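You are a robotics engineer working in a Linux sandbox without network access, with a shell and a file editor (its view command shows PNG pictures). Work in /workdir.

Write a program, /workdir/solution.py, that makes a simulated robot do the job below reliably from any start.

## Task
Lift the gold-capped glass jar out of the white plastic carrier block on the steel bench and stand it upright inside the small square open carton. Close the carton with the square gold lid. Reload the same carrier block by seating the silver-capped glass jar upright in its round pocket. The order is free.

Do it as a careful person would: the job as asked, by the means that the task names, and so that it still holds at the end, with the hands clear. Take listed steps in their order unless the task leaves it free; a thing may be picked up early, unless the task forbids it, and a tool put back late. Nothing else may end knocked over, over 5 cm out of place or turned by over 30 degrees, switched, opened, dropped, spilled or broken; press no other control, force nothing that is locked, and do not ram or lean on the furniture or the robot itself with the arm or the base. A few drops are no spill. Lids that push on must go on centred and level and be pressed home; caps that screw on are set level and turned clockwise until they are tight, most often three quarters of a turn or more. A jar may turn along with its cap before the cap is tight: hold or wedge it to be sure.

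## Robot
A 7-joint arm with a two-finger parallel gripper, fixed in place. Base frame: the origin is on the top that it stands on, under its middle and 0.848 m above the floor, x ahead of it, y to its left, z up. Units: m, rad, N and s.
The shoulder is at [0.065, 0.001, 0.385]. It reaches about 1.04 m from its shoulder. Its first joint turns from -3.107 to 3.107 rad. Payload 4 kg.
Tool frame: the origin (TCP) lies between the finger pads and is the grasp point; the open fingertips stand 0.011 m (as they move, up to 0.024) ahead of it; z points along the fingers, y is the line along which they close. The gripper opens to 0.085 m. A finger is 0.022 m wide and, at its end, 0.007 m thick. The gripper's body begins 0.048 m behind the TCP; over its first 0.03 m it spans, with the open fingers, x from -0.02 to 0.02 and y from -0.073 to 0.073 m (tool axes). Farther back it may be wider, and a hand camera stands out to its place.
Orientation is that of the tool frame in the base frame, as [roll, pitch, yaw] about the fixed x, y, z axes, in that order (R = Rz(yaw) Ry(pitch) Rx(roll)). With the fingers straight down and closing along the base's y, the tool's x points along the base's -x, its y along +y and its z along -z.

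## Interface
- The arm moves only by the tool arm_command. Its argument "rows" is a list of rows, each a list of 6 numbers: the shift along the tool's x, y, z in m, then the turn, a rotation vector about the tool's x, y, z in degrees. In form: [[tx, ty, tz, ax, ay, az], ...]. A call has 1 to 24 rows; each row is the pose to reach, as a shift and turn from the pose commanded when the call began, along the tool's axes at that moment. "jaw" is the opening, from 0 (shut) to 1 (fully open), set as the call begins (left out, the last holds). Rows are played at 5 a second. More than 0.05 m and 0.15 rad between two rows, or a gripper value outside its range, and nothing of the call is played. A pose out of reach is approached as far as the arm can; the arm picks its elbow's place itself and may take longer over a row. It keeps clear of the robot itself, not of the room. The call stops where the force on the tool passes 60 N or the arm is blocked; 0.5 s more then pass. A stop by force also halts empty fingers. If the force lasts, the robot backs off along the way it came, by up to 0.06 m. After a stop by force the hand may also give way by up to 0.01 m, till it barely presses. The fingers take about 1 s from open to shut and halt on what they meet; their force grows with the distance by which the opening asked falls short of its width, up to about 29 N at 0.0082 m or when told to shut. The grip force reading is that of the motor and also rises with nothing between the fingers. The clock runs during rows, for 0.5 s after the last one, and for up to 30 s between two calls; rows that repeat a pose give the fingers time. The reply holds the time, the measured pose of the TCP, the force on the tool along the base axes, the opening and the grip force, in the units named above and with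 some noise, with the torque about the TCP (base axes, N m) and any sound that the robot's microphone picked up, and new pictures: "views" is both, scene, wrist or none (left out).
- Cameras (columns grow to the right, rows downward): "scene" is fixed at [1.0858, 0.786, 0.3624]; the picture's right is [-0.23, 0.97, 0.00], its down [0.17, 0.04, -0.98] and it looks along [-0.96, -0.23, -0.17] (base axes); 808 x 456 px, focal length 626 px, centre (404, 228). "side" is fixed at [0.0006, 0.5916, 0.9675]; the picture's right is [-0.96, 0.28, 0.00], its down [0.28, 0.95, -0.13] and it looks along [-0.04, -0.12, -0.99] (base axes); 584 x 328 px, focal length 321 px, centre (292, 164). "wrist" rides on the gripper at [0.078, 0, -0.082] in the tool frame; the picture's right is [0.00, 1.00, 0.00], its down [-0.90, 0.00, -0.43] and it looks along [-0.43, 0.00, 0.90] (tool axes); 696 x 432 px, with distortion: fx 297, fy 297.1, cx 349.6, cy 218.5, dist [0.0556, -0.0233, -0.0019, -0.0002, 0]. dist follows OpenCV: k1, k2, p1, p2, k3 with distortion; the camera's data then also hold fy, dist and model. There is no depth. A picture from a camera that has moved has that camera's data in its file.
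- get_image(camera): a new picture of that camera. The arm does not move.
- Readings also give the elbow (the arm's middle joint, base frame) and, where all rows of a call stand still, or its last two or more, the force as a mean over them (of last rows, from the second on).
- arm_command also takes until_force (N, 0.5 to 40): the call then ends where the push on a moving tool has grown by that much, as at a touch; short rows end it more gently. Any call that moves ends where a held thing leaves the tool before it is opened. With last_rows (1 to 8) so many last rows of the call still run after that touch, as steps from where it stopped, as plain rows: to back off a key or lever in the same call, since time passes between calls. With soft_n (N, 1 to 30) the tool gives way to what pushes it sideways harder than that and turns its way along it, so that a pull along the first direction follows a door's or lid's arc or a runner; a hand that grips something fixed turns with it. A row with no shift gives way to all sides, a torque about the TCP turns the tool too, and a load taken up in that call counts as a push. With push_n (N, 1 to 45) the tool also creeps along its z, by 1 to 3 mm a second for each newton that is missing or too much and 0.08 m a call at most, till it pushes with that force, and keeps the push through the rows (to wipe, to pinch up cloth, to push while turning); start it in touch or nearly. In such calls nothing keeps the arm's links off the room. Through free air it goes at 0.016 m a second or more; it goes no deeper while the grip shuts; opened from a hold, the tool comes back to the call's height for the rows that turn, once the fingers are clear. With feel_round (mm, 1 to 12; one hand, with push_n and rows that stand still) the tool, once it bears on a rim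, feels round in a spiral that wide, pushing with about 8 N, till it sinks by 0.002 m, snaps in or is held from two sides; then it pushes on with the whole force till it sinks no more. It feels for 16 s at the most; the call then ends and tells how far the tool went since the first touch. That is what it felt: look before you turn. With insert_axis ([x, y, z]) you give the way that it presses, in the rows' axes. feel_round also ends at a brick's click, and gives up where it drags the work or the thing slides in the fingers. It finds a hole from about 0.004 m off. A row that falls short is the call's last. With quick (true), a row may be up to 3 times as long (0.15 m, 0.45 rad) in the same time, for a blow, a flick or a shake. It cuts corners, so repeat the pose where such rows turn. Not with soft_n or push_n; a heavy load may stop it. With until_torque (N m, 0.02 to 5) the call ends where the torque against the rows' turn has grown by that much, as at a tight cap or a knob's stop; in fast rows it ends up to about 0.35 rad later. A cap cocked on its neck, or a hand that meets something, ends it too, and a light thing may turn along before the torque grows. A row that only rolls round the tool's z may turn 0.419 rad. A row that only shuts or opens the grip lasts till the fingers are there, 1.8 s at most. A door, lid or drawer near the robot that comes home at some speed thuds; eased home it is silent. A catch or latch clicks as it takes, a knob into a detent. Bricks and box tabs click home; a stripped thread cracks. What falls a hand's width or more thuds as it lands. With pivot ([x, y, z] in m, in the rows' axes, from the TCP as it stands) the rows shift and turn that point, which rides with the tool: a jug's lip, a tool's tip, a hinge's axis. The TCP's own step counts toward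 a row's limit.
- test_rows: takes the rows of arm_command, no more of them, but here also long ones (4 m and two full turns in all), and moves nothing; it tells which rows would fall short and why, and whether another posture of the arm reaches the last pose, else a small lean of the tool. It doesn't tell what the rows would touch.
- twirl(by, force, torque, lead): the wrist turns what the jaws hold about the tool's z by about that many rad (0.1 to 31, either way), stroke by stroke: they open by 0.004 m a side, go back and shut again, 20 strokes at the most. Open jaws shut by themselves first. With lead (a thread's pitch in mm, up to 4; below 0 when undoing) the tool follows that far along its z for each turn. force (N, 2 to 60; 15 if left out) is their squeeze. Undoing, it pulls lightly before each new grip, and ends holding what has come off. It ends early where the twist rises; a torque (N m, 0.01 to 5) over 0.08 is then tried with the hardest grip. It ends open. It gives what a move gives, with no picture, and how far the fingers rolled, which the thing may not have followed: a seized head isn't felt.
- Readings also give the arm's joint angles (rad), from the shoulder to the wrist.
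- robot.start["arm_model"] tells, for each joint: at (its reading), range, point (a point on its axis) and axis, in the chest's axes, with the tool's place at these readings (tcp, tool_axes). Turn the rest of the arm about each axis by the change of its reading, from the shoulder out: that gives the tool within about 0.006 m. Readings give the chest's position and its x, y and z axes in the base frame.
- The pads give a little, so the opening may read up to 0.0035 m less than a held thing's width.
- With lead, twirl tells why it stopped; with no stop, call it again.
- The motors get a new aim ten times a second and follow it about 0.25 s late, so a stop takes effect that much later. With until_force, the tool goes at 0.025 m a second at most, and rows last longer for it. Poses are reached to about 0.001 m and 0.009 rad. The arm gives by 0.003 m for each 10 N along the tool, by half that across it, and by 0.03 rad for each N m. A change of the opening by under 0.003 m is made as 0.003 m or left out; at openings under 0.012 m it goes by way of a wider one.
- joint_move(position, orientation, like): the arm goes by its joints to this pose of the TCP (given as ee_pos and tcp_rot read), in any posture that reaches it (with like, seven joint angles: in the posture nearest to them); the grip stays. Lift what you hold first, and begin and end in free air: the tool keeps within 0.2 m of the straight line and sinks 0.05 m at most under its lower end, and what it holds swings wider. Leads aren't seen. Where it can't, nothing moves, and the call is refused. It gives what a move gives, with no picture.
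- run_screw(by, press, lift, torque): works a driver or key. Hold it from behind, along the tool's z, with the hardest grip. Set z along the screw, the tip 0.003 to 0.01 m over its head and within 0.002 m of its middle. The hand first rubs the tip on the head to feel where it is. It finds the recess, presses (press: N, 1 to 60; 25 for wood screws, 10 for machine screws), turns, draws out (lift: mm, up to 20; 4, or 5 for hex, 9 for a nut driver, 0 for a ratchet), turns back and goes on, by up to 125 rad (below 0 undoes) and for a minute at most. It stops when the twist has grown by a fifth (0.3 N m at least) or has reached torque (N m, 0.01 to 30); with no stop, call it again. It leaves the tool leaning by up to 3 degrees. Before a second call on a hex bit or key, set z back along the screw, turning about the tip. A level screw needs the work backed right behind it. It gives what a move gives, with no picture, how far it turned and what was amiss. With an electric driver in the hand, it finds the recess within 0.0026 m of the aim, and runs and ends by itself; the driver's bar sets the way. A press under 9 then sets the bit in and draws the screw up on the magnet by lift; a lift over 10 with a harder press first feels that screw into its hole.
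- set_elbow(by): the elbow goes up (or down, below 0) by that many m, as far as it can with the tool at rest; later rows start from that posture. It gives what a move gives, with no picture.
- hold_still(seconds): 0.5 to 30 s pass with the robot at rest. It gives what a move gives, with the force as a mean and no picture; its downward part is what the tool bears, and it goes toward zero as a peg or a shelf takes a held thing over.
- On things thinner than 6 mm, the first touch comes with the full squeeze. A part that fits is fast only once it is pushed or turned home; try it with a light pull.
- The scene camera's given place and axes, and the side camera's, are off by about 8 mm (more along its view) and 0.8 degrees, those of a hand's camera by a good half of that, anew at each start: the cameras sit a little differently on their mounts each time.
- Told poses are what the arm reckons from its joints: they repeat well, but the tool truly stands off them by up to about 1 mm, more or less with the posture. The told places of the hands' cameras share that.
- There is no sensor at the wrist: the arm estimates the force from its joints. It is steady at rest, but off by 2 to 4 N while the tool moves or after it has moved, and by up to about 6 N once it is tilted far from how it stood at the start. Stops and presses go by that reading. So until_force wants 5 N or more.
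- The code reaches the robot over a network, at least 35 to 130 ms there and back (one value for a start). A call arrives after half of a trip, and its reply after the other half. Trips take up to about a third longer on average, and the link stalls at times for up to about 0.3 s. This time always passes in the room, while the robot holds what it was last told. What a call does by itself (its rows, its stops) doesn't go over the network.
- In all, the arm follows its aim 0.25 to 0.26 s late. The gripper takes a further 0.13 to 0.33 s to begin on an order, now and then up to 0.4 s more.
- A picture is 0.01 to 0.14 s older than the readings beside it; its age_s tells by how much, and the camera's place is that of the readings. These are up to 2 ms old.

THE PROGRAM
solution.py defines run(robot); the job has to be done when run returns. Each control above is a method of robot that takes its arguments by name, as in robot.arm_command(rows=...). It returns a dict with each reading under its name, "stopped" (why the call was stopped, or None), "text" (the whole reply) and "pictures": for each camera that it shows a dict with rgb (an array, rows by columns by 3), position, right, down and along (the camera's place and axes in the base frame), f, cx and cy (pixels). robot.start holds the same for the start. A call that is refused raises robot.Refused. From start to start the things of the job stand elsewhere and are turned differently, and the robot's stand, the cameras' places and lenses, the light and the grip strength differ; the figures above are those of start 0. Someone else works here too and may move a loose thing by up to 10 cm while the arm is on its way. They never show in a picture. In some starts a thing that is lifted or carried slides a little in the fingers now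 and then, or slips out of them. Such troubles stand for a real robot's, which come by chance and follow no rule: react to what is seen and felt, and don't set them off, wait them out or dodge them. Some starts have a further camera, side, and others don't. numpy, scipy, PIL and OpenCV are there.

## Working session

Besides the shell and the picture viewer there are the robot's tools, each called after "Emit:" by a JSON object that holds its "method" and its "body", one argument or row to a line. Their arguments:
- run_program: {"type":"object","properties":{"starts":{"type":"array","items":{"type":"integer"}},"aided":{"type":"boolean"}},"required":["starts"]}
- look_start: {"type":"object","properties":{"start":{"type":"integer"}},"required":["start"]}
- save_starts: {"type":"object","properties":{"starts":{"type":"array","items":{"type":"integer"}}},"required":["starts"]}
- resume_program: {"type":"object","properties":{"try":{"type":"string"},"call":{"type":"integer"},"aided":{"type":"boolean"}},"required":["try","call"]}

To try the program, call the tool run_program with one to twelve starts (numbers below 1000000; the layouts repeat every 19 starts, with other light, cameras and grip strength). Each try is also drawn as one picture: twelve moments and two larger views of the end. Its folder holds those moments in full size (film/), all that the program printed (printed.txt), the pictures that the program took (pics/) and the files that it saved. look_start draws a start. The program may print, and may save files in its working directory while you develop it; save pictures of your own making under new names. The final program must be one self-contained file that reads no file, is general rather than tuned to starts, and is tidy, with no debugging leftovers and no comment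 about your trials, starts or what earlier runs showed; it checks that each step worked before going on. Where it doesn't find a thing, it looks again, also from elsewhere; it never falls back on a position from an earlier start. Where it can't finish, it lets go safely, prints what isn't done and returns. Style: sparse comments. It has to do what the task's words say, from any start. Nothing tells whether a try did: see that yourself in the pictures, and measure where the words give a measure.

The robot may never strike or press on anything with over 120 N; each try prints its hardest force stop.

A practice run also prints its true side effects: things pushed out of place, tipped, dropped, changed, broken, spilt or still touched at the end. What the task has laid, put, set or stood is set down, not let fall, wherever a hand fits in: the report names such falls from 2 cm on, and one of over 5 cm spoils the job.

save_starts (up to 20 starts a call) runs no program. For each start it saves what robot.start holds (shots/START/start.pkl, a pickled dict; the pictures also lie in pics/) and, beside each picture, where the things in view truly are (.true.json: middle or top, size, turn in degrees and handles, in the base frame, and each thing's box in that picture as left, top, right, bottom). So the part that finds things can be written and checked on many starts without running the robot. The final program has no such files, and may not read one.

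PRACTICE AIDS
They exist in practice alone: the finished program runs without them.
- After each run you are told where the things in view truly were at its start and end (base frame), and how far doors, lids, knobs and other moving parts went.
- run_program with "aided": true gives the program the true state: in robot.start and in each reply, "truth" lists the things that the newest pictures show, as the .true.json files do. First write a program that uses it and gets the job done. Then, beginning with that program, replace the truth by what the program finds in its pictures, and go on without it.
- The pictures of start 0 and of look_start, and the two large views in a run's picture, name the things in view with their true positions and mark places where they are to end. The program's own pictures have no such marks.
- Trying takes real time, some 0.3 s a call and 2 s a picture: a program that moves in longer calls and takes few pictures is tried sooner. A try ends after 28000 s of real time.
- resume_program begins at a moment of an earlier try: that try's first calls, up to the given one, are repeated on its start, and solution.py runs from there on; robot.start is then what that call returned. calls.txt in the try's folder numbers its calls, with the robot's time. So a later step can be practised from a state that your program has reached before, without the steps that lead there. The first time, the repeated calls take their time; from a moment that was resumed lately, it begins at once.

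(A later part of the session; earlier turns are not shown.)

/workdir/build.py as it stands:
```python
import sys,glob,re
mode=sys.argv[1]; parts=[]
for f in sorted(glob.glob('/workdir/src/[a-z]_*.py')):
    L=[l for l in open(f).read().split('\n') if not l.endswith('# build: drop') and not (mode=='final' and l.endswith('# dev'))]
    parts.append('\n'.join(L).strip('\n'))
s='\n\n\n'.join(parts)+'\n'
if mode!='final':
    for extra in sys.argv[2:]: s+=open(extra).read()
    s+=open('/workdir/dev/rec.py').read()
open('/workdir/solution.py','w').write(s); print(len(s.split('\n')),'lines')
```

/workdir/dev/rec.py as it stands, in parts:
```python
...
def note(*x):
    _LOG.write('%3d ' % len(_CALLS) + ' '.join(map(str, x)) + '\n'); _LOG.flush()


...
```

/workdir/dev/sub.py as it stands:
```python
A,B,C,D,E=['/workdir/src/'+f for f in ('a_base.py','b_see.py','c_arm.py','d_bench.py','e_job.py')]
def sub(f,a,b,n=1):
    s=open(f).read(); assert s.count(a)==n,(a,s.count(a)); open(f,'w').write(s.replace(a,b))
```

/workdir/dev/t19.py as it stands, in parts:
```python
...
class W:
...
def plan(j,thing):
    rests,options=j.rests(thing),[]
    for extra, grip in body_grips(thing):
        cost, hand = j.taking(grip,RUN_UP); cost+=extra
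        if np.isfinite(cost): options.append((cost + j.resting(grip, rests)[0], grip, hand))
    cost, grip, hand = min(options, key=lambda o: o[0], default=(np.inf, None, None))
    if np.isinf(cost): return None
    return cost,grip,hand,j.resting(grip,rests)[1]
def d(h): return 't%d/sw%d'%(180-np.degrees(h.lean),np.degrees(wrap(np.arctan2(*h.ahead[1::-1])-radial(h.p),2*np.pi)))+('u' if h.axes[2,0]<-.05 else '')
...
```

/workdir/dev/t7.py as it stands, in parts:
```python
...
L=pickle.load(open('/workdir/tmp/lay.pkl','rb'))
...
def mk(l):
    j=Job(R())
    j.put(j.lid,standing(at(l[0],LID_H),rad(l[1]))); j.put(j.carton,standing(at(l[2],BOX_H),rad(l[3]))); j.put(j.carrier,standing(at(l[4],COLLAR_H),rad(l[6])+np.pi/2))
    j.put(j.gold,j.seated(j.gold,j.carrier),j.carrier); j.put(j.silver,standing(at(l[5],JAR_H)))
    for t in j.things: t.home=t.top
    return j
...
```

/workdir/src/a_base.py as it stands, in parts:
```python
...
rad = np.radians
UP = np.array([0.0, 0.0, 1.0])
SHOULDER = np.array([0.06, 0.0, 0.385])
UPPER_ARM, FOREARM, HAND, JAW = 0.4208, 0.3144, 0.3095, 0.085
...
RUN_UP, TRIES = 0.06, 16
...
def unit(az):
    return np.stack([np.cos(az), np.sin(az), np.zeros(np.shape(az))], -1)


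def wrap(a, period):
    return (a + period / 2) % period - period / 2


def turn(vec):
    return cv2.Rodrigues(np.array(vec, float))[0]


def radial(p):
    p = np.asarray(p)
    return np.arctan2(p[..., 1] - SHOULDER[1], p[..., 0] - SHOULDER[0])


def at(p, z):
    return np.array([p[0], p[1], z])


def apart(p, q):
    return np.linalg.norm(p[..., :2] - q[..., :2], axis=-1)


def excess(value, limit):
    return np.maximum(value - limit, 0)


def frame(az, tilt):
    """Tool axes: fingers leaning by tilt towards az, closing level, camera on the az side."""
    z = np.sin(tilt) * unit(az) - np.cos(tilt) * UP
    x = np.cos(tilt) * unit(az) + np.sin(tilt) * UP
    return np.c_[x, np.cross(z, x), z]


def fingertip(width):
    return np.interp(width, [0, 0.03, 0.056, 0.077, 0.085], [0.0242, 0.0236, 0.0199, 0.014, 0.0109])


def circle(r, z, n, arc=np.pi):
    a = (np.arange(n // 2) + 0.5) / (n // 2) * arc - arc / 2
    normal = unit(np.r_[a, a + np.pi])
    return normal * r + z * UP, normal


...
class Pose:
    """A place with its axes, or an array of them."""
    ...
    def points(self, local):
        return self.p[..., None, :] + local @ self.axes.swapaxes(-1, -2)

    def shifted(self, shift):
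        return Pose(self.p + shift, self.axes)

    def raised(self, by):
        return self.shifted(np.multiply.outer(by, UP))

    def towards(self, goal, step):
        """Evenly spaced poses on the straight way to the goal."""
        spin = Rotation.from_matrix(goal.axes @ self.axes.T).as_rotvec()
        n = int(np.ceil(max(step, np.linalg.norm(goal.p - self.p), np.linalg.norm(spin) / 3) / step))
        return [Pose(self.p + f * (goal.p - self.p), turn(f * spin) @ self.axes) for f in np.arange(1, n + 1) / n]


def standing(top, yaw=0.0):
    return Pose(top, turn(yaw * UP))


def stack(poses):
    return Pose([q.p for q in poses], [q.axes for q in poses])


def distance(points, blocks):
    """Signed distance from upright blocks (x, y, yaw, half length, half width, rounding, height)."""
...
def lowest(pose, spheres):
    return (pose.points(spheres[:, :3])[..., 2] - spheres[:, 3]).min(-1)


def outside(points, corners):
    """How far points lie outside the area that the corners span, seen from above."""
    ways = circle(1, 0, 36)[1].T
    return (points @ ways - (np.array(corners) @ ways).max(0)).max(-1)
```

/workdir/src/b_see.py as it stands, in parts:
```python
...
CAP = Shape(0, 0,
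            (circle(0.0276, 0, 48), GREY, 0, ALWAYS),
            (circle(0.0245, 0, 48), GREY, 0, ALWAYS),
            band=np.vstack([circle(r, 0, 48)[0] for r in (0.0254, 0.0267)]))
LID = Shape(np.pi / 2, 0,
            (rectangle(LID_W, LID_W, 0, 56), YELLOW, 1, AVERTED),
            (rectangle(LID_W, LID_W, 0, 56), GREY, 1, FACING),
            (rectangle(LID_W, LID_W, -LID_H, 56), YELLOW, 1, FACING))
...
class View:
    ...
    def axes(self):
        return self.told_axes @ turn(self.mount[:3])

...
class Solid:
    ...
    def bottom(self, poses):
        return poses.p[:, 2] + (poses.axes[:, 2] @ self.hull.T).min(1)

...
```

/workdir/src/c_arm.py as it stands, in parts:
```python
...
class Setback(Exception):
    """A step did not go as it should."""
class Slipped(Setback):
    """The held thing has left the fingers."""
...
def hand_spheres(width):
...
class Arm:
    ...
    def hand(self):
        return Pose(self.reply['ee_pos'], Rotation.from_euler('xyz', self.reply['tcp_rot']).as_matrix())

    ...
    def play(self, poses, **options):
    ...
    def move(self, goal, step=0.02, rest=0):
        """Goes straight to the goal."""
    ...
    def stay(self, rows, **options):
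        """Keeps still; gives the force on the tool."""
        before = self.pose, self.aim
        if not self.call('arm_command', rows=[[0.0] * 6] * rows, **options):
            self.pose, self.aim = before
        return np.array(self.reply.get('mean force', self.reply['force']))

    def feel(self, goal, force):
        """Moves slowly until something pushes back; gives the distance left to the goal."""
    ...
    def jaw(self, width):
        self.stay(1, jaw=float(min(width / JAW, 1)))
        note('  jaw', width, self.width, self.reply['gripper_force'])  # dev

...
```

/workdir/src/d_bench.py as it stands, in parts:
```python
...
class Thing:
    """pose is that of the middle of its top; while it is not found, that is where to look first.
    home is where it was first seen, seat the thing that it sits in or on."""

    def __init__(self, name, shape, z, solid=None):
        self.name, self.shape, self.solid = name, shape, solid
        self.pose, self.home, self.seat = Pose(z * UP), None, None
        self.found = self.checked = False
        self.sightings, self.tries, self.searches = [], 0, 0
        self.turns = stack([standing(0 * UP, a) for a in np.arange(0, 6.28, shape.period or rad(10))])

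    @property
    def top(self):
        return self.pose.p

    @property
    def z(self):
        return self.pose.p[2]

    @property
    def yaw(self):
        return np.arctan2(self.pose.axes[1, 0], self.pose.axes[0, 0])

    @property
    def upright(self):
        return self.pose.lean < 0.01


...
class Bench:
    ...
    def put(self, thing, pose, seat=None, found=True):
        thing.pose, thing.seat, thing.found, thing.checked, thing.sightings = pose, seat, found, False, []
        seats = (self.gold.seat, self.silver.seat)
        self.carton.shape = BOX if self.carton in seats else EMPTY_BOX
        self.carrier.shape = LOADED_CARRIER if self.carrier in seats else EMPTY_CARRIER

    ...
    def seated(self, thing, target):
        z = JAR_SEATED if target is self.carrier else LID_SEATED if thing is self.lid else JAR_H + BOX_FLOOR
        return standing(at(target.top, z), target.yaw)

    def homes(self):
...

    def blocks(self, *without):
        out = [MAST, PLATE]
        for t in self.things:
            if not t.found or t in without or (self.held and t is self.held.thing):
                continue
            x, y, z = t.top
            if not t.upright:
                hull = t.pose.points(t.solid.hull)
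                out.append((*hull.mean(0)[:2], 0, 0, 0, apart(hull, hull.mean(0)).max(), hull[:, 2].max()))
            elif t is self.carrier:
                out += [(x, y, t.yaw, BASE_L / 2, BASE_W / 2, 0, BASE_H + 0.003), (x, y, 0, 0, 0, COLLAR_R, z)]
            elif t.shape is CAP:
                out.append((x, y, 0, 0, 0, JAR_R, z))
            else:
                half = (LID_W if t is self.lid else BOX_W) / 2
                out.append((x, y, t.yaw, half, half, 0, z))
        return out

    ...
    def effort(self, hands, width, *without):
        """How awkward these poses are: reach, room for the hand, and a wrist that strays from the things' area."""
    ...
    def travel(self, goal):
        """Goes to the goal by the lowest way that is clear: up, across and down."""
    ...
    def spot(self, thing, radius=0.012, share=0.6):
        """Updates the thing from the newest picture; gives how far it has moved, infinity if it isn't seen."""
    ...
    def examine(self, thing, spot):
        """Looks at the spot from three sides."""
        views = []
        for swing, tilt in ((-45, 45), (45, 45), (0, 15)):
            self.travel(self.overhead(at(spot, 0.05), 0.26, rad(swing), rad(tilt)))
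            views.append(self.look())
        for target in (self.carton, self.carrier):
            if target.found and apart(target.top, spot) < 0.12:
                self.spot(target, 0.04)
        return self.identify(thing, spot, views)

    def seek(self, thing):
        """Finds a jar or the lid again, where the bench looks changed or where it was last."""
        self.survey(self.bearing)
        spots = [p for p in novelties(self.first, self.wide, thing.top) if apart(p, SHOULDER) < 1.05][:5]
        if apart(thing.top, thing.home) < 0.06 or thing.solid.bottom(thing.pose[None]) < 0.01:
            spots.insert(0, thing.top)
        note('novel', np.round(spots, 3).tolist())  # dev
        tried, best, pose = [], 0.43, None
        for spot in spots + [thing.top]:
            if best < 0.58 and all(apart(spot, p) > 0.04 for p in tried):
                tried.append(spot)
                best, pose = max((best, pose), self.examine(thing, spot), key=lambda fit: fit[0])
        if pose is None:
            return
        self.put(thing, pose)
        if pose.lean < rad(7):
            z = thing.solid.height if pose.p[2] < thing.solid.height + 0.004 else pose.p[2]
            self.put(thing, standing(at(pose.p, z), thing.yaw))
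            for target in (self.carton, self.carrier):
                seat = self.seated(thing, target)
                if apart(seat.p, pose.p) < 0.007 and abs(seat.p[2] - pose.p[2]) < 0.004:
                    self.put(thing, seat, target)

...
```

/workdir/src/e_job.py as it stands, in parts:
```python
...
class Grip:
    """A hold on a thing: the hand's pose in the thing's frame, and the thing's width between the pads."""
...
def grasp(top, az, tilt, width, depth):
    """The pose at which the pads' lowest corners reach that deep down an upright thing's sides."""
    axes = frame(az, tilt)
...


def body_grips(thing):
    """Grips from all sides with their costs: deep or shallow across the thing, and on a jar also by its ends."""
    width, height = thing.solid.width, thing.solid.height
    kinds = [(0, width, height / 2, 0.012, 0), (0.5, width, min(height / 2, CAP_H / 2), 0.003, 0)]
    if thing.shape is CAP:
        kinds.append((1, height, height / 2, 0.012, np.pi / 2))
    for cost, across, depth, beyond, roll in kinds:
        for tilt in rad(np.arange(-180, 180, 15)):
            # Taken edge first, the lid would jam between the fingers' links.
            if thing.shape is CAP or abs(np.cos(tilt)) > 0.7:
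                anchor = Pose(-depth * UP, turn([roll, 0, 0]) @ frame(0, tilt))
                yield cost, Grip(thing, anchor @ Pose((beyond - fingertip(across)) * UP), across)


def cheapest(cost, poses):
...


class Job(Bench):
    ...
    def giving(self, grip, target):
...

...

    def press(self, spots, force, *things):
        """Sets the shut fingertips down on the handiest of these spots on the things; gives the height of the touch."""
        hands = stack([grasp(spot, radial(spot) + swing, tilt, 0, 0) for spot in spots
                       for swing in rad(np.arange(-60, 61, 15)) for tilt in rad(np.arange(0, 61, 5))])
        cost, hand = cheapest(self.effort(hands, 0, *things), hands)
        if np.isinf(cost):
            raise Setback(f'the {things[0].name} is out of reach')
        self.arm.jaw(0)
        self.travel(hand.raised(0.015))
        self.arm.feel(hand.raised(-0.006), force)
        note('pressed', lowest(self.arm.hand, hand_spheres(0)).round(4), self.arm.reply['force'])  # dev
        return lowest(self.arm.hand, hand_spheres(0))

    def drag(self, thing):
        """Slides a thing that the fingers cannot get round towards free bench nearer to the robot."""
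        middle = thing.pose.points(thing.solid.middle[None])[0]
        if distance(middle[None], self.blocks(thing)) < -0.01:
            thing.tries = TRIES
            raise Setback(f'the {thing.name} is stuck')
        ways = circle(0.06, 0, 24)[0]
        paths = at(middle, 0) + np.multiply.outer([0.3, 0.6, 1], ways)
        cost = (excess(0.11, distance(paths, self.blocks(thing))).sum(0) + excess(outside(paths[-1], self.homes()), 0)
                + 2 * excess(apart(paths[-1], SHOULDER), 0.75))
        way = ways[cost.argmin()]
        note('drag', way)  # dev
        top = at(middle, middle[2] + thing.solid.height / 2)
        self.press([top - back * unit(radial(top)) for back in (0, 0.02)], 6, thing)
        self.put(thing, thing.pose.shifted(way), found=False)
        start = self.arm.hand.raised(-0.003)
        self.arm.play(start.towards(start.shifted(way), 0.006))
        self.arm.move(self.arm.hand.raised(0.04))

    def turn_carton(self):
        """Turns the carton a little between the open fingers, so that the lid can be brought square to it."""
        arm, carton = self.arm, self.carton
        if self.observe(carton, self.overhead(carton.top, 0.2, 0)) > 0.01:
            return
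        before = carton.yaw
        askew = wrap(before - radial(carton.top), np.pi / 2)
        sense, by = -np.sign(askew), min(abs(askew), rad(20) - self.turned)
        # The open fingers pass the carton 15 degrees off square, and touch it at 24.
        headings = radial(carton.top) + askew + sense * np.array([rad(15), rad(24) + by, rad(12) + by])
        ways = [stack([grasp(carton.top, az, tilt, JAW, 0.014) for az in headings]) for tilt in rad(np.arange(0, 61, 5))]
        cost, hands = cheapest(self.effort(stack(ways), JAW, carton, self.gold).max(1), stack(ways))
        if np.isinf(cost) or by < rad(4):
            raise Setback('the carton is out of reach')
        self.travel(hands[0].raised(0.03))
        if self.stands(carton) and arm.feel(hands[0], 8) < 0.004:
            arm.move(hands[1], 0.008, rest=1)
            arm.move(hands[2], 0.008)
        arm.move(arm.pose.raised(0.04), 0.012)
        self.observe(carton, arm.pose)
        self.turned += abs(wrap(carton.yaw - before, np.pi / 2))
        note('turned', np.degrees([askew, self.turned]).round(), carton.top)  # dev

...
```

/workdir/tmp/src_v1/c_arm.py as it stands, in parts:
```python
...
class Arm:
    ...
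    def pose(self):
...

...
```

Emit:
{"method": "run_program", "body": {
  "starts": [232,233,240,246],
  "aided": true
}}

```text
start 232: the program ran to its end; ended at 531 s after 309 calls; force stops 0; side effects: none; picture: runs/034_start232/film.png
truly, at the start (base frame, m): gold-capped cream jar middle [0.55, -0.025, 0.083], turned 180.0 degrees; gift box top [0.833, 0.026, 0.003], turned 46.0 degrees; carton lid middle [0.969, -0.142, 0.008], turned 80.0 degrees; jar carton middle [0.833, 0.026, 0.027], turned 46.0 degrees; silver-capped cream jar middle [0.59, -0.21, 0.021], turned 180.0 degrees; puck top [0.55, -0.025, 0.062], turned 180.0 degrees; press lever middle [0.372, -0.455, 0.302], turned to -0.0 degrees (shut 0.0, open 90.0); press ram middle [0.41, -0.46, 0.185], slid to -0.0 (shut 0.0, open 0.056); jar cap middle [0.59, -0.21, 0.038], turned 180.0 degrees; jar cap middle [0.55, -0.025, 0.1], turned 180.0 degrees; check scale middle [0.395, -0.265, 0.009], turned 180.0 degrees; check scale tare button middle [0.34, -0.179, 0.019], slid to -0.0 (shut 0.0, open 0.002); inner plug middle [0.593, -0.364, 0.007], turned 180.0 degrees; capper button middle [0.235, -0.29, 0.068], slid to -0.0 (shut 0.0, open 0.003); outfeed start button middle [0.23, -0.205, 0.068], slid to -0.0 (shut 0.0, open 0.003); jar cap middle [0.593, -0.435, 0.015], turned 180.0 degrees
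truly, at the end (base frame, m): gift box top [0.835, 0.027, 0.003], turned 47.0 degrees; carton lid middle [0.835, 0.027, 0.05], turned -43.0 degrees; jar carton middle [0.835, 0.027, 0.027], turned 47.0 degrees; puck top [0.551, -0.025, 0.062], turned 180.0 degrees; jar cap middle [0.835, 0.03, 0.042], turned -176.0 degrees; jar cap middle [0.551, -0.025, 0.1], turned -160.0 degrees; jar puck middle [0.551, -0.025, 0.044], turned 180.0 degrees
truly, parts that move: press lever turns from 0 (shut) to 90 (open) degrees: -0 at the start, -0 to -0 on the way, -0 at the end; press ram slides from 0 (shut) to 56 (open) mm: -0 at the start, -0 to -0 on the way, -0 at the end; check scale tare button slides from 0 (shut) to 2 (open) mm: -0 at the start, -0 to -0 on the way, -0 at the end; capper button slides from 0 (shut) to 3 (open) mm: -0 at the start, -0 to -0 on the way, -0 at the end; outfeed start button slides from 0 (shut) to 3 (open) mm: -0 at the start, -0 to -0 on the way, -0 at the end; seals drawer slides from 0 (shut) to 340 (open) mm: 0 at the start, 0 to 0 on the way, 0 at the end; packing drawer slides from 0 (shut) to 340 (open) mm: 0 at the start, 0 to 0 on the way, 0 at the end; outfeed stop button slides from 0 (shut) to 3 (open) mm: -0 at the start, -0 to -0 on the way, -0 at the end

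start 233: the program ran to its end; ended at 796 s after 439 calls; force stops 0; side effects: gift box was pushed out of place; picture: runs/034_start233/film.png
truly, at the start (base frame, m): gold-capped cream jar middle [0.025, 0.5, 0.083], turned -90.0 degrees; gift box top [-0.018, 0.762, 0.003], turned 155.0 degrees; carton lid middle [0.209, 0.721, 0.008], turned -112.0 degrees; jar carton middle [-0.018, 0.762, 0.027], turned 155.0 degrees; silver-capped cream jar middle [0.21, 0.54, 0.021], turned -90.0 degrees; puck top [0.025, 0.5, 0.062], turned -90.0 degrees; jar cap middle [0.025, 0.5, 0.1], turned -90.0 degrees; jar cap middle [0.21, 0.54, 0.038], turned -90.0 degrees; jar puck middle [0.025, 0.5, 0.044], turned -90.0 degrees; press lever middle [0.455, 0.322, 0.302], turned to -0.0 degrees (shut 0.0, open 90.0); check scale tare button middle [0.179, 0.29, 0.019], slid to -0.0 (shut 0.0, open 0.002); check scale middle [0.265, 0.345, 0.009], turned -90.0 degrees; press ram middle [0.46, 0.36, 0.185], slid to -0.0 (shut 0.0, open 0.056); outfeed start button middle [0.205, 0.18, 0.068], slid to -0.0 (shut 0.0, open 0.003); capper button middle [0.29, 0.185, 0.068], slid to -0.0 (shut 0.0, open 0.003); inner plug middle [0.364, 0.543, 0.007], turned -90.0 degrees
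truly, at the end (base frame, m): gift box top [0.006, 0.694, 0.003], turned 160.0 degrees; carton lid middle [-0.008, 0.751, 0.034], turned -89.0 degrees; jar carton middle [0.006, 0.694, 0.027], turned 160.0 degrees; silver-capped cream jar middle [0.027, 0.499, 0.083], turned -70.0 degrees; puck top [0.027, 0.499, 0.062], turned -90.0 degrees; jar cap middle [0.027, 0.499, 0.1], turned -70.0 degrees; jar puck middle [0.027, 0.499, 0.044], turned -90.0 degrees; check scale tare button middle [0.179, 0.29, 0.019], slid to -0.0 (shut 0.0, open 0.002); jar cap middle [0.007, 0.696, 0.042], turned -81.0 degrees; check scale middle [0.265, 0.345, 0.009], turned -90.0 degrees; outfeed start button middle [0.205, 0.18, 0.068], slid to -0.0 (shut 0.0, open 0.003); packing drawer middle [0.052, 0.52, -0.11], slid to 0.0 (shut 0.0, open 0.34); outfeed stop button middle [0.205, 0.12, 0.068], slid to -0.0 (shut 0.0, open 0.003); capper button middle [0.29, 0.185, 0.068], slid to -0.0 (shut 0.0, open 0.003); inner plug middle [0.364, 0.543, 0.007], turned -90.0 degrees; counter reset button middle [0.29, 0.125, 0.068], slid to -0.0 (shut 0.0, open 0.003)
truly, parts that move: press lever turns from 0 (shut) to 90 (open) degrees: -0 at the start, -0 to -0 on the way, -0 at the end; check scale tare button slides from 0 (shut) to 2 (open) mm: -0 at the start, -0 to -0 on the way, -0 at the end; press ram slides from 0 (shut) to 56 (open) mm: -0 at the start, -0 to -0 on the way, -0 at the end; outfeed start button slides from 0 (shut) to 3 (open) mm: -0 at the start, -0 to -0 on the way, -0 at the end; capper button slides from 0 (shut) to 3 (open) mm: -0 at the start, -0 to -0 on the way, -0 at the end; packing drawer slides from 0 (shut) to 340 (open) mm: 0 at the start, 0 to 0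 on the way, 0 at the end; outfeed stop button slides from 0 (shut) to 3 (open) mm: -0 at the start, -0 to -0 on the way, -0 at the end; gripper lift switch turns from 0 (shut) to 90 (open) degrees: 0 at the start, 0 to 0 on the way, 0 at the end
Not done: the lid is not confirmed in its place at the carton.

start 240: the program ran to its end; ended at 539 s after 322 calls; force stops 0; side effects: none; picture: runs/034_start240/film.png
truly, at the start (base frame, m): gold-capped cream jar middle [0.025, 0.55, 0.083], turned -90.0 degrees; gift box top [0.089, 0.817, 0.003], turned -70.0 degrees; carton lid middle [0.233, 0.762, 0.008], turned 136.0 degrees; jar carton middle [0.089, 0.817, 0.027], turned -70.0 degrees; silver-capped cream jar middle [0.21, 0.59, 0.021], turned -90.0 degrees; puck top [0.025, 0.55, 0.062], turned -90.0 degrees; jar cap middle [0.025, 0.55, 0.1], turned -90.0 degrees; jar puck middle [0.025, 0.55, 0.044], turned -90.0 degrees; check scale tare button middle [0.179, 0.34, 0.019], slid to -0.0 (shut 0.0, open 0.002); jar cap middle [0.21, 0.59, 0.038], turned -90.0 degrees; outfeed start button middle [0.205, 0.23, 0.068], slid to -0.0 (shut 0.0, open 0.003); check scale middle [0.265, 0.395, 0.009], turned -90.0 degrees; outfeed stop button middle [0.205, 0.17, 0.068], slid to -0.0 (shut 0.0, open 0.003); capper button middle [0.29, 0.235, 0.068], slid to -0.0 (shut 0.0, open 0.003); packing drawer middle [0.052, 0.57, -0.11], slid to 0.0 (shut 0.0, open 0.34); press ram middle [0.46, 0.41, 0.185], slid to -0.0 (shut 0.0, open 0.056)
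truly, at the end (base frame, m): gift box top [0.089, 0.817, 0.003], turned -70.0 degrees; carton lid middle [0.088, 0.817, 0.05], turned -160.0 degrees; jar carton middle [0.089, 0.817, 0.027], turned -70.0 degrees; silver-capped cream jar middle [0.027, 0.55, 0.083], turned -81.0 degrees; puck top [0.027, 0.549, 0.062], turned -91.0 degrees; jar cap middle [0.089, 0.818, 0.042], turned -89.0 degrees; jar cap middle [0.027, 0.55, 0.1], turned -81.0 degrees; jar puck middle [0.027, 0.549, 0.044], turned -91.0 degrees; inner plug middle [0.364, 0.786, 0.007], turned -90.0 degrees; inner plug middle [0.364, 0.722, 0.007], turned -90.0 degrees; inner plug middle [0.364, 0.657, 0.007], turned -90.0 degrees; packing tray middle [0.4, 0.935, 0.015], turned 0.0 degrees; closure tray middle [0.4, 0.69, 0.006], turned -90.0 degrees; jar cap middle [0.435, 0.786, 0.015], turned -90.0 degrees; jar cap middle [0.435, 0.722, 0.015], turned -90.0 degrees; inner plug middle [0.364, 0.593, 0.007], turned -90.0 degrees
truly, parts that move: check scale tare button slides from 0 (shut) to 2 (open) mm: -0 at the start, -0 to -0 on the way, -0 at the end; outfeed start button slides from 0 (shut) to 3 (open) mm: -0 at the start, -0 to -0 on the way, -0 at the end; outfeed stop button slides from 0 (shut) to 3 (open) mm: -0 at the start, -0 to -0 on the way, -0 at the end; capper button slides from 0 (shut) to 3 (open) mm: -0 at the start, -0 to -0 on the way, -0 at the end; packing drawer slides from 0 (shut) to 340 (open) mm: 0 at the start, 0 to 0 on the way, 0 at the end; press ram slides from 0 (shut) to 56 (open) mm: -0 at the start, -0 to -0 on the way, -0 at the end; press lever turns from 0 (shut) to 90 (open) degrees: -0 at the start, -0 to -0 on the way, -0 at the end; counter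 reset button slides from 0 (shut) to 3 (open) mm: -0 at the start, -0 to -0 on the way, -0 at the end

start 246: the program ran to its end; ended at 740 s after 448 calls; force stops 0; side effects: none; picture: runs/034_start246/film.png
truly, at the start (base frame, m): gold-capped cream jar middle [0.55, -0.025, 0.083], turned 180.0 degrees; gift box top [0.972, -0.032, 0.003], turned 134.0 degrees; carton lid middle [0.738, -0.256, 0.008], turned -138.0 degrees; jar carton middle [0.972, -0.032, 0.027], turned 134.0 degrees; silver-capped cream jar middle [0.59, -0.21, 0.021], turned 180.0 degrees; puck top [0.55, -0.025, 0.062], turned 180.0 degrees; jar cap middle [0.55, -0.025, 0.1], turned 180.0 degrees; jar puck middle [0.55, -0.025, 0.044], turned 180.0 degrees; jar cap middle [0.59, -0.21, 0.038], turned 180.0 degrees
truly, at the end (base frame, m): gift box top [0.98, -0.031, 0.003], turned 153.0 degrees; carton lid middle [0.981, -0.032, 0.05], turned -117.0 degrees; jar carton middle [0.98, -0.031, 0.027], turned 153.0 degrees; puck top [0.55, -0.025, 0.062], turned 180.0 degrees; jar cap middle [0.982, -0.029, 0.042], turned -126.0 degrees; packing tray middle [0.935, -0.4, 0.015], turned -90.0 degrees; wide filling nozzle middle [1.32, -0.301, 0.186], turned 180.0 degrees; jar cap middle [0.55, -0.025, 0.1], turned -160.0 degrees
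truly, parts that move: press lever turns from 0 (shut) to 90 (open) degrees: -0 at the start, -0 to -0 on the way, -0 at the end; press ram slides from 0 (shut) to 56 (open) mm: -0 at the start, -0 to -0 on the way, -0 at the end; check scale tare button slides from 0 (shut) to 2 (open) mm: -0 at the start, -0 to -0 on the way, -0 at the end; outfeed start button slides from 0 (shut) to 3 (open) mm: -0 at the start, -0 to -0 on the way, -0 at the end; capper button slides from 0 (shut) to 3 (open) mm: -0 at the start, -0 to -0 on the way, -0 at the end; outfeed stop button slides from 0 (shut) to 3 (open) mm: -0 at the start, -0 to -0 on the way, -0 at the end; counter reset button slides from 0 (shut) to 3 (open) mm: -0 at the start, -0 to -0 on the way, -0 at the end
```

```bash
cd /workdir; for s in 232 233 240 246; do echo "== $s"; grep -E "DROP|SETBACK|examine|right|rest|there|drag|confirm lid|declined|plan lid|pressed|turned" runs/034_start$s/log.txt | cut -c1-165; done
```

```text
== 232
116 plan lid 0.31 0.57 [ 0.7545 -0.1327 -0.6428]
134 DROP lid 1 [ 0.9334 -0.058   0.0347] 0.089 95
144 SETBACK own drop
187 examine lid [ 0.9224 -0.0462  0.03  ] 0.9 False [ 0.929  -0.0589  0.0383] 91.0
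188 right lid 2.19 [ 0.9276 -0.0597  0.0437] [ 0.7538  0.4382 -0.4896] [ 0.5038 -0.8638  0.0025] [0.0055 0.     0.0015] 0.07700000000000001
196   there 0.8
207 rest 0.74 [ 0.5738 -0.1995  0.016 ] 0.0
260 examine lid [ 0.5738 -0.1995  0.016 ] 0.91 False [ 0.5732 -0.1994  0.018 ] 2.0
261 plan lid 0.33 0.44 [ 0.4084  0.1087 -0.9063]
304 pressed 0.0576 [-1.6, 0.2, 6.0]
308 confirm lid True 0.0012
== 233
123 plan lid 0.09 0.22 [ 0.0949  0.2408 -0.9659]
141 DROP lid 2 [-0.0209  0.787   0.054 ] 0.064 12
146 SETBACK own drop
189 examine lid [-0.0012  0.8257  0.03  ] 0.88 True [-0.029   0.8224  0.0396] 53.0
190 drag [ 0.023  -0.0554  0.    ]
190 SETBACK the lid is out of reach
232 examine lid [-0.029   0.8224  0.0396] 0.89 True [-0.0288  0.8225  0.0402] 54.0
233 drag [ 0.023  -0.0554  0.    ]
247 pressed 0.0441 [2.1, 4.8, 6.2]
292 examine lid [-0.0059  0.7671  0.0402] 0.61 True [-0.0084  0.7554  0.0489] 49.0
316 examine lid [0.0181 0.6711 0.03  ] 0.34 True [0.0049 0.6988 0.0068] 175.0
341 examine lid [0.0581 0.3671 0.03  ] 0.14 False [0.1152 0.3669 0.0175] 4.0
342 SETBACK the lid is stuck
386 examine lid [-0.0084  0.7554  0.0489] 0.6 True [-0.0084  0.7564  0.0438] 48.0
410 examine lid [0.0156 0.6714 0.03  ] 0.35 True [0.0052 0.6986 0.0067] 175.0
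438 examine lid [0.0116 0.4794 0.03  ] 0.23 True [-0.0229  0.487   0.0641] 105.0
== 240
136 plan lid 0.27 0.21 [ 0.2886  0.3087 -0.9063]
154 DROP lid 2 [0.0772 0.7934 0.054 ] 0.073 5
161 SETBACK own drop
205 examine lid [0.0573 0.7221 0.03  ] 0.9 True [0.0531 0.7535 0.0384] 48.0
206 right lid 1.02 [0.0531 0.7535 0.0423] [ 0.1257  0.5225 -0.8433] [ 0.9766 -0.2148  0.0125] [0.0028 0.     0.0026] 0.07700000000000001
212   there 0.78
219 rest 0.32 [0.2009 0.5993 0.016 ] 0.0
276 examine lid [0.2009 0.5993 0.016 ] 0.9 False [0.1991 0.6009 0.0164] 2.0
277 plan lid 0.16 0.2 [ 0.0034  0.4226 -0.9063]
317 pressed 0.0577 [0.4, -3.1, 7.0]
321 confirm lid True 0.0006
== 246
146 turned [-44.   0.] [ 0.9759 -0.0287  0.054 ]
170 turned [-44.  17.] [ 0.9775 -0.0293  0.054 ]
171 plan lid 0.4 0.89 [ 0.5516 -0.6056 -0.5736]
193 DROP lid 1 [ 0.8973 -0.1339  0.0365] 0.093 87
205 SETBACK own drop
248 examine lid [ 0.853 -0.141  0.03 ] 0.91 False [ 0.842  -0.1512  0.0006] 178.0
249 right lid 6.24 [ 0.8352 -0.1541  0.0165] [ 0.639   0.2545 -0.7259] [ 0.3496 -0.9367 -0.0206] [ 0.0078  0.     -0.0158] 0.07700000000000001
255   there 0.82
262 rest 5.35 [ 0.6946 -0.1294  0.0385] 90.0
317 examine lid [ 0.6946 -0.1294  0.0385] 0.9 False [ 0.6947 -0.1259  0.0397] 90.0
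318 right lid 2.65 [ 0.6947 -0.1261  0.0475] [-0.1798 -0.6897 -0.7014] [ 0.9684 -0.2495 -0.003 ] [-0.0078  0.     -0.0002] 0.07700000000000001
324   there 0.59
335 rest 0.35 [ 0.6946 -0.2344  0.016 ] 0.0
391 examine lid [ 0.6946 -0.2344  0.016 ] 0.91 False [ 0.6964 -0.2345  0.018 ] 2.0
392 plan lid 0.32 0.65 [ 0.8358 -0.2267 -0.5   ]
443 pressed 0.0589 [-3.4, -1.0, 4.4]
447 confirm lid True 0.0004
```

View /workdir/runs/034_start233/film.png

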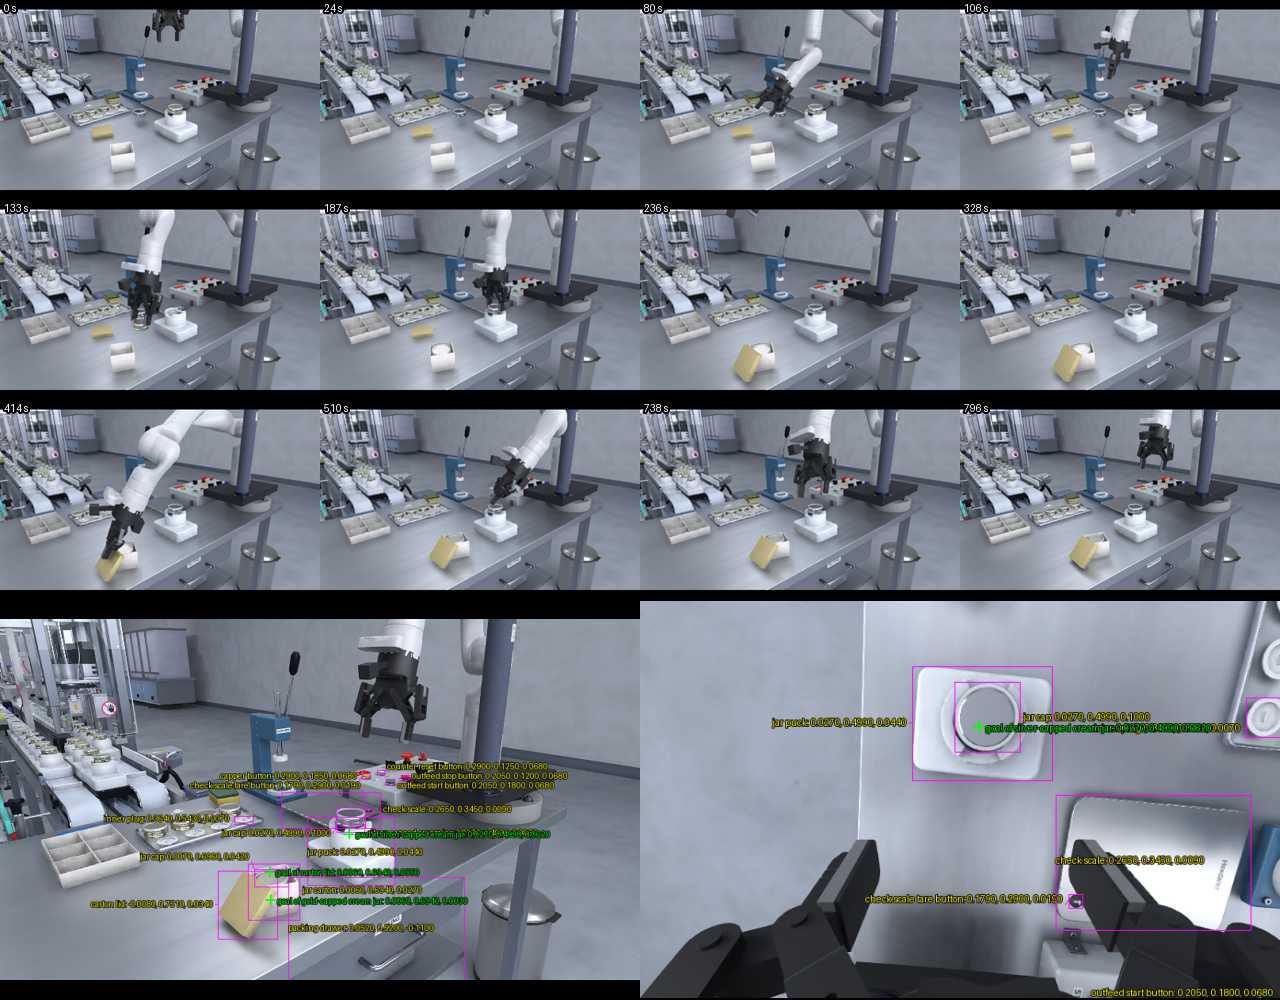

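```bash
cd /workdir/dev; cat > e46.py <<'E'
from sub import *
sub(E,'''            # Taken edge first, the lid would jam between the fingers' links.
            if thing.shape is CAP or abs(np.cos(tilt)) > 0.7:
                anchor = Pose(-depth * UP, turn([roll, 0, 0]) @ frame(0, tilt))
                yield cost, Grip(thing, anchor @ Pose((beyond - fingertip(across)) * UP), across)
''','''            # Edge first, the lid is held near that edge, or it would jam between the fingers' links.
            back = 0.02 * np.sign(tilt) if thing.shape is LID and abs(np.cos(tilt)) < 0.7 else 0
            anchor = Pose([-back, 0, -depth], turn([roll, 0, 0]) @ frame(0, tilt))
            yield cost + 50 * abs(back), Grip(thing, anchor @ Pose((beyond - fingertip(across)) * UP), across)
''')
s=open(E).read(); a=s.index('    def drag('); b=s.index('    def turn_carton(')
s=s[:a]+'''    def drag(self, thing):
        """Slides a thing that the fingers cannot get round towards free bench nearer to the robot."""
        hull, blocks, ways = thing.pose.points(thing.solid.hull), self.blocks(thing), circle(0.06, 0, 24)[0]
        gaps = distance(hull + np.multiply.outer([0, 0.3, 0.6, 1], ways)[:, :, None], blocks).min(-1)
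        top = thing.pose.points(thing.solid.middle[None])[0] + thing.solid.height / 2 * UP
        cost = (excess(0.07, gaps[-1]) + excess(outside(top + ways, self.homes()), 0)
                + 2 * excess(apart(top + ways, SHOULDER), 0.75))
        cost[gaps.min(0) < np.minimum(gaps[0], 0.01) - 0.002] = np.inf
        if np.isinf(cost.min()) or distance(top[None], blocks) < -0.01:
            thing.tries = TRIES
            raise Setback(f'the {thing.name} is stuck')
        way = ways[cost.argmin()]
        note('drag', way)  # dev
        self.press([top - back * unit(radial(top)) for back in (0, 0.02)], 6, thing)
        self.put(thing, thing.pose.shifted(way), found=False)
        start = self.arm.hand.raised(-0.003)
        self.arm.play(start.towards(start.shifted(way), 0.006))
        self.arm.move(self.arm.hand.raised(0.04))

'''+s[b:]
open(E,'w').write(s)
sub(D,'''            if target.found and apart(target.top, spot) < 0.12:
                self.spot(target, 0.04)
''','''            if target.found and apart(target.top, spot) < 0.12 and np.isinf(self.spot(target)):
                self.spot(target, 0.13)
''')
E
python3 e46.py
cat > t21.py <<'E'
# lid leaning on each side of the carton
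import sys; a=sys.argv[1]; sys.argv=['','0','0']
from t19 import *
for k in list(L)[int(a)::4]:
    j=mk(L[k]); j.wide=[W()] if int(k) not in (4,18) else [type('V',(),{'busy':lambda s,p:np.zeros(len(p))})()]; thing=j.lid; row=[]
    j.put(j.gold,j.seated(j.gold,j.carton),j.carton); j.put(j.silver,j.seated(j.silver,j.carrier),j.carrier)
    for q in range(4):
        az=j.carton.yaw+q*np.pi/2; pose=standing(at(j.carton.top+.0605*unit(az),.0396),az)@Pose(0*UP,turn([0,rad(52),0]))
        j.put(thing,pose); r=plan(j,thing); rel=round(np.degrees(wrap(az-radial(pose.p),2*np.pi)))
        row.append('%4d: '%rel+('DRAG' if r is None else '%.1f %s L%d'%(r[0],d(r[2]),round(np.degrees(r[3].lean)))))
    print(k,'r%.2f'%apart(j.carton.top,SHOULDER),' | '.join(row),flush=True)
E
export OMP_NUM_THREADS=1; (python3 t21.py 0 > ../tmp/o0 2>&1 & python3 t21.py 1 > ../tmp/o1 2>&1; wait); cat ../tmp/o0 ../tmp/o1
```

```text
0 r0.75  -94: DRAG |   -8: 5.7 t23/sw-7 L90 |   77: DRAG |  171: 1.2 t37/sw-9 L0
4 r0.77   41: 6.7 t38/sw42 L90 |  131: 1.9 t22/sw-49 L0 | -133: 1.3 t52/sw47 L0 |  -43: 6.6 t38/sw-44 L90
8 r0.87  -27: DRAG |   58: DRAG |  150: 1.2 t52/sw-30 L0 | -115: DRAG
12 r0.82 -156: 1.0 t52/sw23 L0 |  -64: DRAG |   21: 7.6 t38/sw21 L90 |  108: DRAG
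16 r0.77 -155: 1.0 t52/sw24 L0 |  -63: DRAG |   21: 5.9 t23/sw21 L90 |  109: 3.8 t22/sw-71 L0
1 r0.85  122: DRAG | -142: 1.2 t52/sw38 L0 |  -51: DRAG |   33: DRAG
5 r0.77   55: 6.8 t38/sw56 L90 |  147: 1.4 t37/sw-33 L0 | -117: 1.6 t52/sw63 L0 |  -29: 5.9 t23/sw-29 L90
9 r0.76  127: 1.7 t22/sw-52 L0 | -136: 1.2 t52/sw44 L0 |  -46: 6.2 t23/sw-46 L90 |   38: 6.1 t23/sw38 L90
13 r0.69 -108: 1.8 t52/sw72 L0 |  -21: 6.0 t8/sw-21 L90 |   63: 6.6 t8/sw-115u L90 |  156: 1.4 t22/sw-24 L0
17 r0.75   79: DRAG |  172: 1.1 t37/sw-7 L0 |  -92: DRAG |   -6: 6.1 t23/sw-6 L90
```

```bash
cd /workdir/dev; cat > e47.py <<'E'
from sub import *
s=open(E).read(); a=s.index('    def press('); b=s.index('    def turn_carton(')
s=s[:a]+'''    def press(self, spots, force, thing, *below):
        """Sets the shut fingertips down on the thing at the handiest of these spots; gives the height of the touch."""
        hands = stack([grasp(spot, radial(spot) + swing, tilt, 0, 0) for spot in spots
                       for swing in rad(np.arange(-60, 61, 15)) for tilt in rad(np.arange(0, 61, 5))])
        cost, hand = cheapest(self.effort(hands, 0, thing, *below), hands)
        if np.isinf(cost):
            raise Setback(f'the {thing.name} is out of reach')
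        self.arm.jaw(0)
        self.travel(hand.raised(thing.hull[:, 2].max() + 0.015 - lowest(hand, hand_spheres(0))))
        self.arm.feel(hand.raised(-0.006), force)
        note('pressed', lowest(self.arm.hand, hand_spheres(0)).round(4), self.arm.reply['force'])  # dev
        return lowest(self.arm.hand, hand_spheres(0))

    def drag(self, thing):
        """Slides a thing that the fingers cannot get round towards free bench nearer to the robot."""
        middle, blocks, ways = thing.hull.mean(0), self.blocks(thing), circle(0.06, 0, 24)[0]
        gaps = distance(thing.hull + np.multiply.outer([0, 0.3, 0.6, 1], ways)[:, :, None], blocks).min(-1)
        cost = (excess(0.07, gaps[-1]) + excess(outside(middle + ways, self.homes()), 0)
                + 2 * excess(apart(middle + ways, SHOULDER), 0.75))
        cost[gaps.min(0) < np.minimum(gaps[0], 0.01) - 0.002] = np.inf
        if np.isinf(cost.min()) or distance(middle[None], blocks) < -0.01:
            thing.tries = TRIES
            raise Setback(f'the {thing.name} is stuck')
        way = ways[cost.argmin()]
        note('drag', way)  # dev
        self.press(middle + circle(0.02 if thing is self.lid else 0, 0, 8)[0] @ thing.pose.axes.T, 6, thing)
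        self.put(thing, thing.pose.shifted(way), found=False)
        start = self.arm.hand.raised(-0.003)
        self.arm.play(start.towards(start.shifted(way), 0.006))
        self.arm.move(self.arm.hand.raised(0.04))

'''+s[b:]
open(E,'w').write(s)
sub(D,'''    @property
    def upright(self):''','''    @property
    def hull(self):
        return self.pose.points(self.solid.hull)

    @property
    def upright(self):''')
sub(D,'''                hull = t.pose.points(t.solid.hull)
                out.append((*hull.mean(0)[:2], 0, 0, 0, apart(hull, hull.mean(0)).max(), hull[:, 2].max()))
''','''                middle = t.hull.mean(0)
                out.append((*middle[:2], 0, 0, 0, apart(t.hull, middle).max(), t.hull[:, 2].max()))
''')
sub(D,'''thing.solid.bottom(thing.pose[None]) < 0.01''','''thing.hull[:, 2].min() < 0.01''')
E
python3 e47.py; cd ..; cat > dev/x_lean.py <<'E'


_place, _dropped = Job.place, set()


def _drop(self, target):
    grip, arm = self.held, self.arm
    thing = grip.thing
    if thing.name in _dropped or thing is not self.lid:
        return _place(self, target)
    _dropped.add(thing.name)
    az = min((target.yaw + q * np.pi / 2 for q in range(4)), key=lambda a: abs(wrap(a - radial(target.top) - rad(ASIDE), 2 * np.pi)))
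    hand = self.giving(grip, target)[1].shifted(0.036 * unit(az)).raised(0.022)
    note('DROP', np.degrees(az - radial(target.top)))
    self.travel(hand)
    arm.jaw(JAW); arm.stay(6)
    raise Slipped('own drop')


ASIDE = -60
Job.place = _drop
E
python3 build.py dev dev/x_lean.py
```

```text
1639 lines
```

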